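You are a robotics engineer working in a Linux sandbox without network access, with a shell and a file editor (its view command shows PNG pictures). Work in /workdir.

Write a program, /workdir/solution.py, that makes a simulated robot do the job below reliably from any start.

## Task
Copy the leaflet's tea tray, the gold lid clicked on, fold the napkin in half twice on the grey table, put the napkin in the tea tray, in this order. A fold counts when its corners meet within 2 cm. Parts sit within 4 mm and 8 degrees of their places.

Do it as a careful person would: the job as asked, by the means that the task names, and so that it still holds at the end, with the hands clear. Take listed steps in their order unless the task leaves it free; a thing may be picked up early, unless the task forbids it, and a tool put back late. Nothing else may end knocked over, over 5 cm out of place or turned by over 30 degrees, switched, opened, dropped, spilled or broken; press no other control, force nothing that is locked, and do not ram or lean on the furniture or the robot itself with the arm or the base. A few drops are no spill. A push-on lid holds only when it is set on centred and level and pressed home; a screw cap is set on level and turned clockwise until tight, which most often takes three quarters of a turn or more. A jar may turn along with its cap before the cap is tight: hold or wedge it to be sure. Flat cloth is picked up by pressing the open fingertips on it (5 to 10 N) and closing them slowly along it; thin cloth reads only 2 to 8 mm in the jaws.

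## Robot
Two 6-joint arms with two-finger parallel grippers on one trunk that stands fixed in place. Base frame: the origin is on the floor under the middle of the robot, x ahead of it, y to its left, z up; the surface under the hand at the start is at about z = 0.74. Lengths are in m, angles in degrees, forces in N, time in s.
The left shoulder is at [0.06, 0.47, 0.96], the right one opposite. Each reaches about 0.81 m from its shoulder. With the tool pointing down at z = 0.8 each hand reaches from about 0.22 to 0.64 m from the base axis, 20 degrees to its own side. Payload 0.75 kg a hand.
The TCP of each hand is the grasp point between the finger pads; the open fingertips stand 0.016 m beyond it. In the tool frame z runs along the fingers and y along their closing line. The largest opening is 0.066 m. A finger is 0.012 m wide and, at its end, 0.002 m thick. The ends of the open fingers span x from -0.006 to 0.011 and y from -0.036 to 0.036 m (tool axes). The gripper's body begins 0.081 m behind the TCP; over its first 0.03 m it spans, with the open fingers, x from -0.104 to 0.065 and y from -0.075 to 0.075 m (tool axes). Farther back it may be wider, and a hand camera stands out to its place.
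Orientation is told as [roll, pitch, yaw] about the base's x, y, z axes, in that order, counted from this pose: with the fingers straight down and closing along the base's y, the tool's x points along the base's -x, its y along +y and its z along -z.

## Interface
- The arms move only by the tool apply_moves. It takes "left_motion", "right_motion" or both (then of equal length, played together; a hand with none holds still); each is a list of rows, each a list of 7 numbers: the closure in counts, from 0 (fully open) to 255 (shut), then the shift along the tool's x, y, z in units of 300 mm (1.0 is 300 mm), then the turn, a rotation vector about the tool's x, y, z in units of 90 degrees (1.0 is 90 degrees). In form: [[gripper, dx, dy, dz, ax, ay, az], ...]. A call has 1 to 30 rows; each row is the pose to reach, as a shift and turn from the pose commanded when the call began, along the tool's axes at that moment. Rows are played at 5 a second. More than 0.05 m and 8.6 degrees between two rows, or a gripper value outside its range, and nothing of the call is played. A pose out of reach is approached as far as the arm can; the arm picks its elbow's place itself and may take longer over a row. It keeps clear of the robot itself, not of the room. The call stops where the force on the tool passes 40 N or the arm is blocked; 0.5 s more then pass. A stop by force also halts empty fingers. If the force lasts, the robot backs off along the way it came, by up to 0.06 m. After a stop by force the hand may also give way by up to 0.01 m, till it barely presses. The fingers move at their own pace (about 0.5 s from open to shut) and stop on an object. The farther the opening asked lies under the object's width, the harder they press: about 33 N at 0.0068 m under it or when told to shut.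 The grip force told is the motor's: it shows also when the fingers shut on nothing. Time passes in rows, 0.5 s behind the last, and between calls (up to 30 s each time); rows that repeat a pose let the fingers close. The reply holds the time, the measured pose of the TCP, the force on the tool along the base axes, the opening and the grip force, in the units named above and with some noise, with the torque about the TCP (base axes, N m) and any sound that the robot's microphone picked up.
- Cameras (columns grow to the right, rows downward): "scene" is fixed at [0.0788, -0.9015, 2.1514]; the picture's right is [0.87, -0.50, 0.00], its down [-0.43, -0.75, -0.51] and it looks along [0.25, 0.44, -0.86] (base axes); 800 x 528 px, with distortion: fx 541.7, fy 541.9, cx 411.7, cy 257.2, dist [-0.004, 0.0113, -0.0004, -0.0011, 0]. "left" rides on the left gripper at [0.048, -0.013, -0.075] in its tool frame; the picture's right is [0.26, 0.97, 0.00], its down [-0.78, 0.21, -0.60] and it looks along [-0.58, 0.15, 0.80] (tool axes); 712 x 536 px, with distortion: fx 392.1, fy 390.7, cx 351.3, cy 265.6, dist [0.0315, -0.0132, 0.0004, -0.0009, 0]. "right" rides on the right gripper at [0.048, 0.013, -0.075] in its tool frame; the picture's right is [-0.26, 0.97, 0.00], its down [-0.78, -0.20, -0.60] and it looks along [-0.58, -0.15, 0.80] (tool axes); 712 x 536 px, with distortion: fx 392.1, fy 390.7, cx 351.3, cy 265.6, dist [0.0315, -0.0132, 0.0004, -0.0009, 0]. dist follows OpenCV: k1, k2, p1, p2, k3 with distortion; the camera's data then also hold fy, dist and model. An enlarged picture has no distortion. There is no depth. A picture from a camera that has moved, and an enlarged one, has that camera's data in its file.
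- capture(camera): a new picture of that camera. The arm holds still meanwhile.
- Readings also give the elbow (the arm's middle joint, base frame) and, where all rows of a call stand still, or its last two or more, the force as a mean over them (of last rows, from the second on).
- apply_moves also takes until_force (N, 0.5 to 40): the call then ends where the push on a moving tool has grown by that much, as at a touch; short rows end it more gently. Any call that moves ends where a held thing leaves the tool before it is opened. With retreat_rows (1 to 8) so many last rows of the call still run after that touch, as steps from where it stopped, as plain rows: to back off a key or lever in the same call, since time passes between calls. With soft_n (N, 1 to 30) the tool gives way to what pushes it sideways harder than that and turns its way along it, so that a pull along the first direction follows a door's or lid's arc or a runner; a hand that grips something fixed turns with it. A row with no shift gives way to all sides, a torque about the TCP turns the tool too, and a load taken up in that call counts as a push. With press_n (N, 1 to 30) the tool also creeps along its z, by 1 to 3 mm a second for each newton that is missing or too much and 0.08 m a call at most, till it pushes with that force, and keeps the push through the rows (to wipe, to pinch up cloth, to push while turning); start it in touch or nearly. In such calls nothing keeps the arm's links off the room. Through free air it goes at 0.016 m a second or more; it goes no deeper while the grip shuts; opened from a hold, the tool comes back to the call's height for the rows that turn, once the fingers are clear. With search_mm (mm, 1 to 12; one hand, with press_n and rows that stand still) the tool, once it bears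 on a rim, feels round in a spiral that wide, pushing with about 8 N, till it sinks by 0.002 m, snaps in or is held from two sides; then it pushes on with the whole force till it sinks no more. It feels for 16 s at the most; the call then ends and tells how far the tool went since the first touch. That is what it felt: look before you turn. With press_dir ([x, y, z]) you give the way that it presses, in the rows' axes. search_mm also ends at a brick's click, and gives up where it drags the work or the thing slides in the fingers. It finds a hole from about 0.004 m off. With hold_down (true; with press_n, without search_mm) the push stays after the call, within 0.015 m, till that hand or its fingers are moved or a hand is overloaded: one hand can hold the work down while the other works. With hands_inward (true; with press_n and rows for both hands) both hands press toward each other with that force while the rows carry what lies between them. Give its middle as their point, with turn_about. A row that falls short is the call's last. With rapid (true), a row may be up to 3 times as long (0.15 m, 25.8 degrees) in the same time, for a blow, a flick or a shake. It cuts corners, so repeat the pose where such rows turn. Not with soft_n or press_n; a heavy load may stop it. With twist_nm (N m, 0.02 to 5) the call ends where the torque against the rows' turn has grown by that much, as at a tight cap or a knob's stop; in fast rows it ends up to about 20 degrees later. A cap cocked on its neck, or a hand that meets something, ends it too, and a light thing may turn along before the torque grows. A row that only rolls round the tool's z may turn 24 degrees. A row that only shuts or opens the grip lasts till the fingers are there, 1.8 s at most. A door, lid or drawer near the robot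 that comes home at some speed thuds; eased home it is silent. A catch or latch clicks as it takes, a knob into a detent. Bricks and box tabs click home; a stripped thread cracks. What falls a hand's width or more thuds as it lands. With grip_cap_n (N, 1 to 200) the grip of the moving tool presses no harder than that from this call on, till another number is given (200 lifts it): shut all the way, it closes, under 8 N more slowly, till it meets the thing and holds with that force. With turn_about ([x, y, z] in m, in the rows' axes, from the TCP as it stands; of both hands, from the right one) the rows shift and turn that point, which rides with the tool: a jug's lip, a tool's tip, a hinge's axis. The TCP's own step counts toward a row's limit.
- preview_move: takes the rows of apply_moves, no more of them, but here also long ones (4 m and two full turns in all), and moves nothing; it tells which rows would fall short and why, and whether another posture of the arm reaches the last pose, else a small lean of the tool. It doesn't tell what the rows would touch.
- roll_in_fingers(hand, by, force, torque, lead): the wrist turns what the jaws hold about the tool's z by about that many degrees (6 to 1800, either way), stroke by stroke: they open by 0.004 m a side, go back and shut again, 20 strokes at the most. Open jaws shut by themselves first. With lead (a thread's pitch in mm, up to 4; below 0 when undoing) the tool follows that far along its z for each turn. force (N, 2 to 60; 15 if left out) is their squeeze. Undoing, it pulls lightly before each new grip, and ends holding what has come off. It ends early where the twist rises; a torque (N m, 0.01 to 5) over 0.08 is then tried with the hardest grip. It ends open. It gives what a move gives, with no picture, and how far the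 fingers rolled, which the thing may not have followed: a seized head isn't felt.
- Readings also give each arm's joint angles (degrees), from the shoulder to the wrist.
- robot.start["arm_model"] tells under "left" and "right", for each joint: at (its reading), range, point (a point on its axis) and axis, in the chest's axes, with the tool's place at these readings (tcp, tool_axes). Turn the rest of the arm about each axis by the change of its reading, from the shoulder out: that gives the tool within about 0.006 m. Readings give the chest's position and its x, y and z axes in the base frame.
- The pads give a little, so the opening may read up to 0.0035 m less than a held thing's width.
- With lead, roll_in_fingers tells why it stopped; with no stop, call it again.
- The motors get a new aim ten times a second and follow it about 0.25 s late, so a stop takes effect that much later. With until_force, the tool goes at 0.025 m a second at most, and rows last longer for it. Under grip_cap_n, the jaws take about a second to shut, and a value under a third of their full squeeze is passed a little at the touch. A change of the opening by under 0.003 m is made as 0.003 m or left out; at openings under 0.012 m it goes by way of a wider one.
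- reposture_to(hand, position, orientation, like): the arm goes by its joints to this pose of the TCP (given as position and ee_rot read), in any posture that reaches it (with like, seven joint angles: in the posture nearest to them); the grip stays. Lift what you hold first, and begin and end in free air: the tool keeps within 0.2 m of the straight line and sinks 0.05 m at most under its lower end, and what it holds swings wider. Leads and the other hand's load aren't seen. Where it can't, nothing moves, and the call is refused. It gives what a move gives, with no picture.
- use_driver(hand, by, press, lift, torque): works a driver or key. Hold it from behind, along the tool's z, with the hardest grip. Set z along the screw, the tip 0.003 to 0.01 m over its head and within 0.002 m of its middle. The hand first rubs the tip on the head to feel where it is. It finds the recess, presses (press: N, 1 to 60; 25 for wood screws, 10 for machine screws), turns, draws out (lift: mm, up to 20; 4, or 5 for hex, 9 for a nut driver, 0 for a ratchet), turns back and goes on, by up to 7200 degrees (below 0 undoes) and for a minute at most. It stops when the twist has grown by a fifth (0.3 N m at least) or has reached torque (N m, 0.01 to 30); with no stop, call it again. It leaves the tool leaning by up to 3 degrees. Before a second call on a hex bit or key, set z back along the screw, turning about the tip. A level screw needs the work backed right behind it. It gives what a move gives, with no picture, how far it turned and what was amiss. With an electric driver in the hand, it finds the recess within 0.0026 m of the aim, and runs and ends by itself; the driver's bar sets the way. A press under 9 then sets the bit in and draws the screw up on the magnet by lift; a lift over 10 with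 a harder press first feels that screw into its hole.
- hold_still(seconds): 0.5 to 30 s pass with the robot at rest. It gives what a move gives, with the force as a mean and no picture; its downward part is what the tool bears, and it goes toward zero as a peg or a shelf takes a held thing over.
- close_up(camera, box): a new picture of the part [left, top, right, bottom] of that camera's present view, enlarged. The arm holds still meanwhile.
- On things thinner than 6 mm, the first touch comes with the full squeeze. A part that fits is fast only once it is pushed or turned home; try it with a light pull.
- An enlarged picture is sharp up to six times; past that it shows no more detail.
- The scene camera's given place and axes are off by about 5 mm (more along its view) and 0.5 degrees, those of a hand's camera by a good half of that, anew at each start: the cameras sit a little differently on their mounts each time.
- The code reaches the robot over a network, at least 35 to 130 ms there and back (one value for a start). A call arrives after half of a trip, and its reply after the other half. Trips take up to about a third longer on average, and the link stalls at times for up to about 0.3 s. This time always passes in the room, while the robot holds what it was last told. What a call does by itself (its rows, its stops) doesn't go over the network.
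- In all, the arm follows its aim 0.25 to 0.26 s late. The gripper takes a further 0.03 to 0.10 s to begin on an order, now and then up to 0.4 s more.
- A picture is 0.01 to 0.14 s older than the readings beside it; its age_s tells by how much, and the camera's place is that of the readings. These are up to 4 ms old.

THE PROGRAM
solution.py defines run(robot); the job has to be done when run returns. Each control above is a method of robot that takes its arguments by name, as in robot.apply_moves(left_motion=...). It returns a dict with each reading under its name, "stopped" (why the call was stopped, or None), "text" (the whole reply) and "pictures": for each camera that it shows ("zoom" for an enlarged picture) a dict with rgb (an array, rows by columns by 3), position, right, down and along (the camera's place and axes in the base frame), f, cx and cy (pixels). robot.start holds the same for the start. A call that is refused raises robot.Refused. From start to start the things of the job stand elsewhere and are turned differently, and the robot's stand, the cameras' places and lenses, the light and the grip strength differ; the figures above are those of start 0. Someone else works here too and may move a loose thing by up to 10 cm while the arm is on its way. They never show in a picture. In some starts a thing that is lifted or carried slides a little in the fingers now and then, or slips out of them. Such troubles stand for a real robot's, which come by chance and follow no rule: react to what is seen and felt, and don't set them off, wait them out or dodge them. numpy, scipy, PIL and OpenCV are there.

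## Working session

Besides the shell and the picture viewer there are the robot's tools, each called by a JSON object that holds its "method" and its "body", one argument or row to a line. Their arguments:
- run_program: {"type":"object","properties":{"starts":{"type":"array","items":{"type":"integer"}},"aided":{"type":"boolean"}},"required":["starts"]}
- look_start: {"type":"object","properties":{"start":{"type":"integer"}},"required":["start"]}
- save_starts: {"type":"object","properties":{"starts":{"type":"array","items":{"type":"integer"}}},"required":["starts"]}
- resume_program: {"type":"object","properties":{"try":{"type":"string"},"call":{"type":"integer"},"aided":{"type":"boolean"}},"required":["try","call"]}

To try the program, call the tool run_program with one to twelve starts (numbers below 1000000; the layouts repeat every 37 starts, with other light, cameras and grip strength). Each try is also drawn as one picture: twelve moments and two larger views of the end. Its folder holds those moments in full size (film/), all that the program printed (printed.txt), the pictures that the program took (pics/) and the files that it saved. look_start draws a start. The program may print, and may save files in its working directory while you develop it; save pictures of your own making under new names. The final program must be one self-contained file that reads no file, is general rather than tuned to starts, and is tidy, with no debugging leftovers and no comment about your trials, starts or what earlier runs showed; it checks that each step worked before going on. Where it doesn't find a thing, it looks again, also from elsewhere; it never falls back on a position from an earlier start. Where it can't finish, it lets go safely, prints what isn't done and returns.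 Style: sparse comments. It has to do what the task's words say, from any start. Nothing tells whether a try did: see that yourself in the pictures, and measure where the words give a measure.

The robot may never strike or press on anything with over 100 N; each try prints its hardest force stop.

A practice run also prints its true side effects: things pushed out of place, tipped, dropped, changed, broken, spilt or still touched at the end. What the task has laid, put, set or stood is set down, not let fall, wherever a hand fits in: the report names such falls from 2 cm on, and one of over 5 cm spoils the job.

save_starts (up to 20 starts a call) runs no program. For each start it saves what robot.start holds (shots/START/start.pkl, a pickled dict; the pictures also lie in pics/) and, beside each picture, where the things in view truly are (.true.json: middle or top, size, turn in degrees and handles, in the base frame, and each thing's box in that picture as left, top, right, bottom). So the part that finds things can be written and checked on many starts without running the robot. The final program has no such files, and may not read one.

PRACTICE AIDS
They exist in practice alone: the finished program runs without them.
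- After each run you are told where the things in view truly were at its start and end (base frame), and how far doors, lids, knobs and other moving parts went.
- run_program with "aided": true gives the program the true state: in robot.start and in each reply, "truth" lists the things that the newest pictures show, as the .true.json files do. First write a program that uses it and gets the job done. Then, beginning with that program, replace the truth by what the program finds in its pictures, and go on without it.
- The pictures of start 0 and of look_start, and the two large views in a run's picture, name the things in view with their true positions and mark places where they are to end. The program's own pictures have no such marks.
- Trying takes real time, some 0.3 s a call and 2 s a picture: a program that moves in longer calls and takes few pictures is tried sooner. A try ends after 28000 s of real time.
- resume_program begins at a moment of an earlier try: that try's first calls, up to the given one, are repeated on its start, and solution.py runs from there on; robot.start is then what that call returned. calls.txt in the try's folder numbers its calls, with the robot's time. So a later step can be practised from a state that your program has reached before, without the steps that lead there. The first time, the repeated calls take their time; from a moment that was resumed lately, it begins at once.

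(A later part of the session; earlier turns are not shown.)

```bash
cd /workdir; cat src/d_job.py src/e_cloth.py
```

```text
PARTS_AREA = (0.2, 0.0), (0.84, 0.66)


def clearance(points, things):
    """The least distance from points to the things, taken as cylinders."""
    least = 1.0
    for thing in things:
        offsets = points - thing.place
        z = offsets @ thing.axis
        out = np.sqrt(np.maximum((offsets ** 2).sum(-1) - z ** 2, 0)) - thing.kind.radius
        up = np.maximum(z - thing.kind.height, -z)
        least = min(least, np.where((out > 0) & (up > 0), np.hypot(out, up), np.maximum(out, up)).min())
    return least


class Held:
    """A part in the fingers, with its pose in the tool frame."""

    def __init__(self, kind, local):
        self.kind, self.local = kind, local

    def seen_from(self, tool):
        fit = Fit(*compose(tool, self.local))
        fit.kind = self.kind
        return fit

    def tool_for(self, place, axis, axes):
        """The tool's pose, as near the given axes as can be, that stands the part on a place."""
        axes = swing(axes @ self.local[1][:, 2], axis) @ axes
        return place - axes @ self.local[0], axes


class Bench:
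    """The two arms and what they know of the table."""

    def __init__(self, robot):
        readings = dict(robot.start)
        self.left, self.right = self.arms = [Arm(robot, readings, side) for side in ("left", "right")]
        self.tray = Thing(None)
        self.loose, self.placed, self.landmarks = [], [], [self.tray]

    def calibrate(self):
        calibrate(self.arms, self.landmarks)

    def doubt(self, arm):
        """How far the tilt of the arm's camera may be off."""
        count = sum(1 if thing.kind else 3 for thing in self.landmarks for look in thing.looks if look[0] is arm)
        return 0.05 if count < 8 else 0.02

    def obstacles(self, but=None):
        return [thing for thing in self.loose + self.placed if thing is not but]

    def route(self, arm, goal, margin=0.014):
        """The lowest way to a pose, up, across and down, that keeps the hand and its load off everything."""
        start, points = arm.pose(), hand_points(FULL_OPENING if arm.held is None else arm.read("opening"))
        if arm.held:
            points = np.vstack([points, arm.held.local[0] + body_points(arm.held.kind) @ arm.held.local[1].T])
        across = np.cross(unit(at(goal[0] - start[0], 0)), UP)
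        middle = turn(turn_vector(goal[1] @ start[1].T) / 2) @ start[1]
        for lift in np.arange(0, 0.2, 0.015):
            for aside in (0, 0.05, -0.05, 0.1, -0.1):
                lows = [TABLE_Z + TRAY_HEIGHT * (p[1] < -0.1) + 0.012 - (points @ axes.T)[:, 2].min() + lift for p, axes in (start, goal)]
                ends = [(at(p, max(p[2], *lows)), axes) for p, axes in (start, goal)]
                stops = [ends[0]] + [((ends[0][0] + ends[1][0]) / 2 + aside * across, middle)] * bool(aside) + [ends[1]]
                poses = arm.line(stops[1:], 0.02, stops[0])
                if all(arm.reaches(*pose) and pose[0][0] > 0.23 for pose in poses):
                    if clearance(np.vstack([p + points @ axes.T for p, axes in poses[1:-1] or poses]), self.obstacles()) > margin:
                        return stops[int(norm(ends[0][0] - start[0]) < 0.002):] + [goal] * bool(norm(ends[1][0] - goal[0]) > 1e-6)
        return None

    def travel(self, arm, goal):
        stops = self.route(arm, goal) or self.route(arm, goal, 0.002)
        if stops is None:
            stops = [(at(arm.pose()[0], max(arm.pose()[0][2], 0.95)), arm.pose()[1]), self.rest_pose(arm, 0.97),
                     (at(goal[0], max(goal[0][2], 0.95)), goal[1]), goal]
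        reply = arm.move(*stops)
        self.check_hold(arm)
        if reply["stopped"]:
            raise Trouble(f"the {arm.side} arm was stopped on its way: {reply['stopped']}")

    def check_hold(self, arm):
        if arm.held and arm.read("opening") < arm.held.kind.width * 0.6 - 0.004:
            name, arm.held = arm.held.kind.name, None
            raise Trouble(f"the {name} slipped out")

    @staticmethod
    def rest_pose(arm, z=0.95):
        return np.array([0.42, 0.33 * arm.outward, z]), hand_axes(-20 * arm.outward)

    def park(self, arm):
        if arm.pose()[0][1] * arm.outward < 0.25:
            self.travel(arm, self.rest_pose(arm))

    @staticmethod
    def view_pose(arm, point, distance, swivel=0):
        """A pose from which the point shows clear of the fingers, from as straight above as the arm can."""
        ray = unit(np.array([0.002, 0, 0.06]) - arm.camera[0])
        for lean in range(-18, 50, 4):
            axes = hand_axes(arm.bearing(point) + swivel, lean)
            place = point - axes @ (arm.camera[0] + distance * ray)
            if arm.reaches(place, axes, 0.01) and place[0] > 0.24:
                return place, axes
        return None

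    def notice(self, view, low, high):
        """Enters the loose parts that a picture shows within an area."""
        doubt = self.doubt(view.arm)
        wanted = list(PARTS)
        for thing in self.placed + [view.arm.held] * bool(view.arm.held):
            wanted.remove(thing.kind)
        seen = []
        for fit in view.find_parts(dict.fromkeys(wanted), low, high, doubt, self.placed):
            if any(norm((fit.place - thing.place)[:2]) < 0.035 for thing in self.placed):
                continue
            same = [thing for thing in self.loose if thing.kind is fit.kind and thing not in seen]
            same.sort(key=lambda thing: norm((thing.place - fit.place)[:2]))
            known = same and any(look[0] is view.arm for look in same[0].looks)
            if same and norm((same[0].place - fit.place)[:2]) < (0.004 + 1.6 * doubt * norm(fit.place - view.eye) + 0.015 * (not known)):
                thing = same[0]
            else:
                if same and len(same) + sum(thing.kind is fit.kind for thing in seen) >= wanted.count(fit.kind):
                    self.loose.remove(same[0])
                thing = Thing(fit.kind)
                self.loose.append(thing)
                self.landmarks.append(thing)
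            thing.seen(view, fit)
            seen.append(thing)
        self.calibrate()
        return seen

    def search(self, arm, low, high, found, distance=0.36):
        """Looks over an area, from the pose that shows most that is unseen, till found() or all is seen."""
        cells = np.array([(x, y, TABLE_Z + 0.02) for x in np.arange(low[0], high[0], 0.025) for y in np.arange(low[1], high[1], 0.025)])
        need = np.ones(len(cells))
        poses = [self.view_pose(arm, cell, distance, swivel) for cell in cells[::11] for swivel in (-35, 0, 35)]
        poses = [pose for pose in poses if pose]
        view = arm.look() if not hasattr(arm, "view") else arm.view
        arm.view = view
        room = cv2.distanceTransform(view.clear.astype(np.uint8), cv2.DIST_L2, 3)
        shown = []
        for pose in poses:
            eye, axes = compose(pose, arm.camera)
            local = (cells - eye) @ axes
            spots = np.clip(local[:, :2] / np.maximum(local[:, 2:], 0.01) * view.f + view.centre, 0, np.array(room.shape[::-1]) - 1).astype(int)
            steep = unit(eye - cells)[:, 2]
            shown.append((room[spots[:, 1], spots[:, 0]] > 0.03 * view.f / norm(local)) * np.clip(3 * steep - 1.6, 0, 0.9))
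        for _ in range(10):
            if found() or not poses:
                break
            gains = np.array(shown) @ need
            best = int(np.argmax(gains))
            if gains[best] < 4:
                break
            need *= 1 - shown.pop(best)
            self.travel(arm, poses.pop(best))
            self.notice(arm.look(), low, high)
        return found()

    def find_tray(self):
        arm = self.right
        for point in ((0.45, -0.38), (0.5, -0.28), (0.5, -0.5), (0.38, -0.2), (0.58, -0.4)):
            self.travel(arm, self.view_pose(arm, at(point, TABLE_Z), 0.38))
            view = arm.look()
            fit = view.find_tray(self.doubt(arm))
            if fit and fit.share > 0.6 and fit.count > 200:
                self.tray.seen(view, fit)
                self.calibrate()
                break
        else:
            raise Trouble("the tray was not found")
        for offset, distance, swivel in (((0.08, -0.06), 0.22, -30), ((0.08, 0.09), 0.2, 25)):
            pose = self.view_pose(arm, self.tray.place + self.tray.axes @ at(offset, TRAY_HEIGHT), distance, swivel)
            if pose:
                self.travel(arm, pose)
                self.see_tray(arm.look(), 2)

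    def see_tray(self, view, slack=1.0):
        things = self.obstacles() + ([view.arm.held.seen_from(view.tool)] if view.arm.held else [])
        mark = self.tray.axes.T @ (view.tool[0] - self.tray.place) * [1, 1, 0]

        def edges(place, axes, eye):
            return tray_edges(place - axes @ mark, axes, eye)

        spread = np.array([0.003, 0.003, 0.002, 0.008, 0.008, 0.01]) * slack
        fit = view.fit(edges, self.tray.place + self.tray.axes @ mark, self.tray.axes, spread, things, TRAY_TINT)
        fit.place = fit.place - fit.axes @ mark
        if fit.share < 0.45 or fit.count < 30:
            return None
        if fit.count > 100:
            self.tray.seen(view, fit)
            self.calibrate()
        return fit

    @staticmethod
    def grasp_pose(kind, place, heading, lean):
        axes = hand_axes(heading, lean)
        return place + max(kind.grasp, 0.003 + 0.006 * abs(np.sin(np.radians(lean)))) * UP - axes @ PINCH, axes

    def grasp_costs(self, arm, kind, place, lean, opening, things):
        """For each heading at which the hand can hold the part at that place: (cost, heading)."""
        points, costs = hand_points(opening), []
        for swivel in range(-120, 121, 10):
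            tool, axes = self.grasp_pose(kind, place, arm.bearing(place) + swivel, lean)
            if arm.reaches(tool, axes, 0.008) and arm.reaches(tool + 0.04 * UP, axes, 0.004):
                hand = tool + points @ axes.T
                room = clearance(np.vstack([hand, hand + 0.025 * UP, hand - 0.03 * axes[:, 2]]), things)
                if room > 0.001 and hand[points[:, 2] < 0, 2].min() > TABLE_Z + 0.008:
                    tight = max(0.016 - room, 0) / 0.003
                    straight = max(0.45 - inverse(arm.side, tool, axes)[4], 0) / 0.1
                    stretch = max(arm.span(tool, axes) - 0.57, 0) / 0.015
                    costs.append((tight ** 2 + straight ** 2 + stretch ** 2 + (swivel / 60) ** 2, arm.bearing(place) + swivel))
        return costs

    def plan(self, arm, thing, goals):
        """The lean and headings with which the arm takes the part and sets it on one of the goals (place, cost)."""
        kind, things, best = thing.kind, self.obstacles(thing), None
        for lean in (0, 5, 10, 15, 20, 25, 30, 35, 40, 45, 50):
            if best and best[0] < (lean / 14) ** 2:
                break
            takes = self.grasp_costs(arm, kind, thing.place, lean, min(kind.width + 0.02, FULL_OPENING), things)
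            for place, cost in goals if takes else ():
                near = [other for other in things if norm((other.place - place)[:2]) > 0.01]
                for put, heading in self.grasp_costs(arm, kind, place, lean, kind.width + 0.006, near):
                    total = (lean / 14) ** 2 + min(takes)[0] + cost + put
                    if best is None or total < best[0]:
                        best = total, lean, min(takes)[1], place, heading
        return best and best[1:]

    def spots(self, arm, thing):
        """Free places between the arms where a part can wait for the other hand, with their costs."""
        other, spots = self.arms[arm is self.left], []
        for x in (0.36, 0.39, 0.42, 0.46):
            for y in (-0.06, -0.03, 0.0, 0.03):
                place = np.array([x, y, TABLE_Z])
                room = clearance(place[None] + 0.005 * UP, self.obstacles(thing))
                inside = self.napkin_depth(place)
                if room > 0.07 and abs(inside) > 0.035:
                    stretch = max(norm((place - other.shoulder)[:2]) - 0.55, 0) / 0.025
                    spots.append((place + 0.0015 * (inside > 0) * UP, stretch ** 2 + max(0.13 - room, 0) * 30))
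        return spots

    def napkin_depth(self, place):
        corners = self.napkin
        return min(cross(unit(b - a), place[:2] - a) for a, b in zip(corners, np.roll(corners, -1, 0)))

    def see_held(self, view, slack=1.0):
        held = view.arm.held
        guess = held.seen_from(view.tool)
        fit = view.fit_part(held.kind, guess.place, guess.axis, np.array([0.002, 0.002, 0.002, 0.04, 0.04, 0]) * slack)
        if fit.share < 0.5 and slack < 2:
            return self.see_held(view, 3)
        if fit.share > 0.4:
            held.local = relative(view.tool, (fit.place, fit.axes))
        LOG(f"   held {held.kind.name} share {fit.share:.2f} n {fit.count} at {np.round(held.local[0] * 1000, 1)} tilt {np.round(np.degrees(fit.axis[:2]), 1)}")
        return fit.share > 0.4

    def take(self, arm, thing, goals):
        """Picks the part up, and returns the goal and the hand's axes for setting it down."""
        kind = thing.kind
        arm.open_to(FULL_OPENING)
        for _ in range(4):
            plan = self.plan(arm, thing, goals)
            if not plan:
                raise Trouble(f"the {arm.side} hand cannot get at the {kind.name}")
            lean, heading, goal, goal_heading = plan
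            tool, axes = self.grasp_pose(kind, thing.place, heading, lean)
            back = max(kind.height - kind.grasp + 0.022, 0.04)
            above = back * UP - 0.03 * at(axes[:, 2], 0) - 0.012 * axes[:, 0]
            self.travel(arm, arm.drawn_in(tool + above, axes))
            arm.resync()
            view = arm.look()
            expected = thing.place
            seen = self.notice(view, expected[:2] - 0.13, expected[:2] + 0.13)
            same = [other for other in seen if other.kind is kind and (other is thing or thing not in self.loose)]
            if not same:
                self.loose = [other for other in self.loose if other is not thing]
                raise Trouble(f"the {kind.name} is not where it was")
            thing = same[0]
            LOG(f"  take {kind.name} {arm.side} lean {lean} heading {heading:.0f} off {np.round((thing.last_seen()[0] - expected) * 1000, 1)}")
            if norm((thing.place - expected)[:2]) < 0.012:
                break
        else:
            raise Trouble(f"the {kind.name} does not stay put")
        place = thing.last_seen()[0]
        tool, axes = self.grasp_pose(kind, place, heading, lean)
        arm.open_to(kind.width + 0.02)
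        over = tool + (kind.height - kind.grasp + 0.005) * UP
        arm.move((over, axes), step=0.015)
        arm.settle(over, axes, 0.0015, 2)
        arm.move((tool, axes), step=0.012)
        arm.settle(tool, axes, 0.0012, 2)
        LOG(f"   miss {np.round(axes.T @ (arm.pose()[0] - tool) * 1000, 1)}")
        local = relative(arm.pose(), (place, np.eye(3)))
        arm.set_opening(0)
        self.loose.remove(thing)
        LOG(f"   opening {arm.read('opening')} force {arm.read('finger_force')}")
        if abs(arm.read("opening") + 0.0015 - kind.width) > 0.005:
            arm.set_opening(kind.width + 0.02)
            arm.move((tool + above, axes), step=0.015)
            raise Trouble(f"the grasp missed the {kind.name}")
        arm.held = Held(kind, (local[0] - [0, (local[0] + local[1][:, 2] * kind.grasp)[1], 0], local[1]))
        arm.move((tool + 0.015 * UP, axes), step=0.01)
        self.check_hold(arm)
        return goal, hand_axes(goal_heading, lean)

    def let_go(self, arm, extra):
        """Opens a little, and lifts the hand clear of the part."""
        kind, (place, axes) = arm.held.kind, arm.pose()
        arm.relax()
        arm.set_opening(kind.width + extra)
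        arm.held = None
        arm.move((place + (kind.height - kind.grasp + 0.008) * UP, axes), step=0.012)
        arm.open_to(FULL_OPENING)
        arm.move((place + max(kind.height - kind.grasp + 0.03, 0.045) * UP - 0.03 * at(axes[:, 2], 0) - 0.012 * axes[:, 0], axes))
        arm.resync()

    def set_down(self, arm, place, axes):
        held = arm.held
        tool, axes = held.tool_for(place, UP, axes)
        self.travel(arm, (tool + 0.016 * UP, axes))
        self.see_held(arm.look())
        tool, axes = held.tool_for(place, UP, axes)
        arm.move((tool + 0.006 * UP, axes), (tool - 0.005 * UP, axes), step=0.004)
        self.check_hold(arm)
        LOG(f"   set down {np.round((arm.pose()[0] - tool) * 1000, 1)} F {arm.read('wrist_force')}")
        thing = Thing(held.kind)
        thing.place = at(held.seen_from(arm.pose()).place, TABLE_Z)
        self.let_go(arm, 0.014)
        self.loose.append(thing)
        self.landmarks.append(thing)
        self.notice(arm.look(), place[:2] - 0.05, place[:2] + 0.05)

    def seat(self, arm, seat, drop, axes):
        """Sets the held part into its seat, given in the tray's frame, which it enters by drop."""
        held, tray = arm.held, (self.tray.place, self.tray.axes)
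        tool, axes = held.tool_for(tray[0] + tray[1] @ seat, UP, axes)
        self.travel(arm, (tool + (drop + 0.014) * UP, axes))
        for gap in (0.005, 0.003, 0.003):
            view = arm.look()
            self.see_held(view)
            fit = self.see_tray(view)
            LOG(f"   tray {fit and (round(fit.share, 2), fit.count, np.round((fit.place + fit.axes @ seat - tray[0] - tray[1] @ seat) * 1000, 1))}")
            if fit:
                local = relative(view.tool, (fit.place, fit.axes))
                tray = compose(arm.pose(), local)
            tool, axes = held.tool_for(tray[0] + tray[1] @ seat, UP, axes)
            miss = held.seen_from(arm.pose()).place - tray[0] - tray[1] @ seat
            LOG(f"   over seat {np.round(miss * 1000, 1)}")
            if gap < 0.005 and norm(miss[:2]) < 0.001:
                break
            arm.settle(tool + (drop + gap) * UP, axes, 0.0006)
            self.check_hold(arm)
        arm.move((tool - 0.004 * UP, axes), step=0.003)
        self.check_hold(arm)
        LOG(f"   seated {np.round((arm.pose()[0] - tool) * 1000, 1)} F {arm.read('wrist_force')}")
        if arm.pose()[0][2] - tool[2] > drop / 2:
            reply = arm.feel([[arm.grip] + [0] * 6] * 3, press_n=10, search_mm=4, press_dir=(axes.T @ -UP).tolist())
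            LOG(f"   searched {np.round((arm.pose()[0] - tool) * 1000, 1)} {reply['stopped']} | {reply['text'][-300:]}")
        if held.kind is GOLD_LID:
            reply = arm.feel([[arm.grip] + [0] * 6] * 10, press_n=26, press_dir=(axes.T @ -UP).tolist())
            LOG(f"   pressed {np.round((arm.pose()[0] - tool) * 1000, 1)} {reply['stopped']} | {reply['text'][-300:]}")
        self.let_go(arm, 0.008)
        thing = Thing(held.kind, TABLE_Z + seat[2])
        thing.place = self.tray.place + self.tray.axes @ seat
        self.placed.append(thing)
        view = arm.look()
        fit = view.fit_part(held.kind, tray[0] + tray[1] @ seat, UP, [0.002, 0.002, 0.003, 0.05, 0.05, 0], self.obstacles(thing) if held.kind in (CUP, POT, CADDY) else ())
        tray = self.see_tray(view)
        if tray:
            top = tray.axes.T @ (fit.place + fit.axes @ thing.mark - tray.place) - thing.mark
            LOG(f"   after share {fit.share:.2f} off {np.round((top - seat) * 1000, 1)} tilt {np.round(np.degrees(tray.axes.T @ fit.axis)[:2], 1)}")
            thing.seat = at(top, seat[2])
        else:
            thing.seat = seat
        return thing

    def install(self, kind, seat, drop):
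        for _ in range(6):
            try:
                def found():
                    return [thing for thing in self.loose if thing.kind is kind]
                if not found() and not self.search(self.left, *PARTS_AREA, found):
                    raise Trouble(f"the {kind.name} was not found")
                thing = min(found(), key=lambda thing: thing.place[1])
                goals = [(self.tray.place + self.tray.axes @ seat, 0)]
                if norm((thing.place - self.right.shoulder)[:2]) < 0.64 and self.plan(self.right, thing, goals):
                    self.park(self.left)
                    return self.seat(self.right, seat, drop, self.take(self.right, thing, goals)[1])
                self.park(self.right)
                self.set_down(self.left, *self.take(self.left, thing, self.spots(self.left, thing)))
            except Trouble as trouble:
                print(trouble)
        raise Trouble(f"the {kind.name} is not in its place")

    def lay_tray(self):
        floor = TRAY_HEIGHT - SOCKET_DEPTH
        cup = self.install(CUP, at(SOCKETS[0], floor), SOCKET_DEPTH)
        self.install(CUP, at(SOCKETS[1], floor), SOCKET_DEPTH)
        self.install(STRAINER, cup.seat + 0.028 * UP, 0.026)
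        pot = self.install(POT, at(SOCKETS[2], floor), SOCKET_DEPTH)
        caddy = self.install(CADDY, at(SOCKETS[3], floor), SOCKET_DEPTH)
        self.install(POT_LID, pot.seat + 0.068 * UP, 0.007)
        self.install(GOLD_LID, caddy.seat + 0.056 * UP, 0.011)

    def begin(self, start):
        for arm in self.arms:
            camera, share = View(start["pictures"][arm.side], arm).fit_camera()
            if share > 0.6:
                arm.camera = camera
            arm.view = View(start["pictures"][arm.side], arm)
            arm.resync()
        self.find_tray()
        self.search(self.left, *PARTS_AREA, lambda: len(self.loose) == len(PARTS) and self.doubt(self.left) < 0.03)


CLOTH_Z, CELL = TABLE_Z + 0.002, 0.002
CLOTH_AREA = (0.12, -0.68), (0.82, 0.42)


class Outline:
    """The napkin's outline on the table, gathered from pictures."""

    def __init__(self, bench):
        self.bench, self.votes, self.points = bench, 0, None
        self.rim, self.unseen = np.zeros((0, 2)), np.zeros((0, 2))

    def add(self, view, z=CLOTH_Z):
        self.points, colours, shown = view.from_above(z, *CLOTH_AREA, CELL)
        tones = np.log((colours + 5) / (view.arm.grey + 5))
        cloth = (tones[..., 0] - tones[..., 2] > 0.5) & (tones[..., 0] - tones[..., 1] > 0.1)
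        tray = self.bench.tray
        rays = unit(view.eye - self.points)
        on_tray = [np.all(abs((self.points + rays * lift / rays[..., 2:] - tray.place) @ tray.axes[:, :2]) < TRAY_HALF + 0.004, 2)
                   for lift in (0, TRAY_HEIGHT)]
        cloth &= ~on_tray[0] & ~on_tray[1]
        shown &= rays[..., 2] > 0.5
        self.votes = self.votes + np.where(cloth, 1, -1) * shown * (rays[..., 2] / norm(view.eye - self.points)) ** 3
        blobs = cv2.morphologyEx((self.votes > 0).astype(np.uint8), cv2.MORPH_OPEN, np.ones((3, 3)))
        contours = cv2.findContours(blobs, cv2.RETR_EXTERNAL, cv2.CHAIN_APPROX_NONE)[0]
        contours = [c for c in contours if self.points[c[:, 0, 1], c[:, 0, 0], 0].min() < 0.62]
        if contours:
            columns, rows = max(contours, key=cv2.contourArea)[:, 0].T
            self.rim = self.points[rows, columns, :2]
            self.unseen = self.rim[cv2.dilate((self.votes == 0).astype(np.uint8), np.ones((5, 5)))[rows, columns] > 0]

    def corners(self):
        """Near right, far right, far left and near left."""
        angle = np.radians((cv2.minAreaRect(self.rim.astype(np.float32))[2] + 45) % 90 - 45)
        diagonals = box_corners((-1, -1), (1, 1)) @ about_z(angle)[:2, :2].T
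        return self.rim[np.argmax(self.rim @ diagonals.T, 0)]


class Napkin:
    def __init__(self, bench):
        self.bench, self.left, self.right = bench, bench.left, bench.right

    def survey(self, points):
        """Looks at the given points, then wherever the outline is still unseen."""
        outline, points = Outline(self.bench), list(points)
        for _ in range(8):
            if not points:
                if len(outline.rim) and len(outline.unseen) < 6:
                    return outline
                near = (norm(outline.unseen[:, None] - outline.unseen) < 0.08).sum(1)
                points = [outline.unseen[np.argmax(near)]] if len(near) else [np.random.uniform((0.3, -0.2), (0.6, 0.2))]
            point = at(points.pop(0), CLOTH_Z)
            arm, other = self.bench.arms[::1 if point[1] > 0 else -1]
            self.bench.park(other)
            arm.open_to(FULL_OPENING)
            poses = (self.bench.view_pose(arm, point, distance, swivel) for distance in (0.36, 0.25) for swivel in (0, 30, -30))
            self.bench.travel(arm, next(pose for pose in poses if pose))
            outline.add(arm.look())
        raise Trouble("the napkin was not found")

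    def see_corner(self, arm, corner, outward):
        """The corner's place, from a close look."""
        outline = Outline(self.bench)
        outline.add(arm.look())
        near = outline.rim[norm(outline.rim - corner) < 0.05]
        if len(near):
            found = near[np.argmax(near @ outward)]
            if norm(found - corner) < 0.04 and not np.any(norm(outline.unseen - found) < 0.008):
                return found
        return None

    def pinch(self, arm, point, axes, opening=0.05, force=7):
        """Presses the open fingertips on the cloth and closes them slowly."""
        tips = at(point, CLOTH_Z + 0.007) - axes @ PINCH
        arm.open_to(opening)
        arm.move((tips + 0.02 * UP, axes), (tips, axes), step=0.015)
        arm.settle(tips, axes, 0.002, 2)
        rows = [[grip] + [0] * 6 for grip in np.r_[[arm.grip] * 7, np.linspace(arm.grip, 255, 14), 255, 255].tolist()]
        arm.grip = 255.0
        arm.feel(rows, press_n=force, press_dir=(axes.T @ -UP).tolist())
        return arm.read("opening")
```

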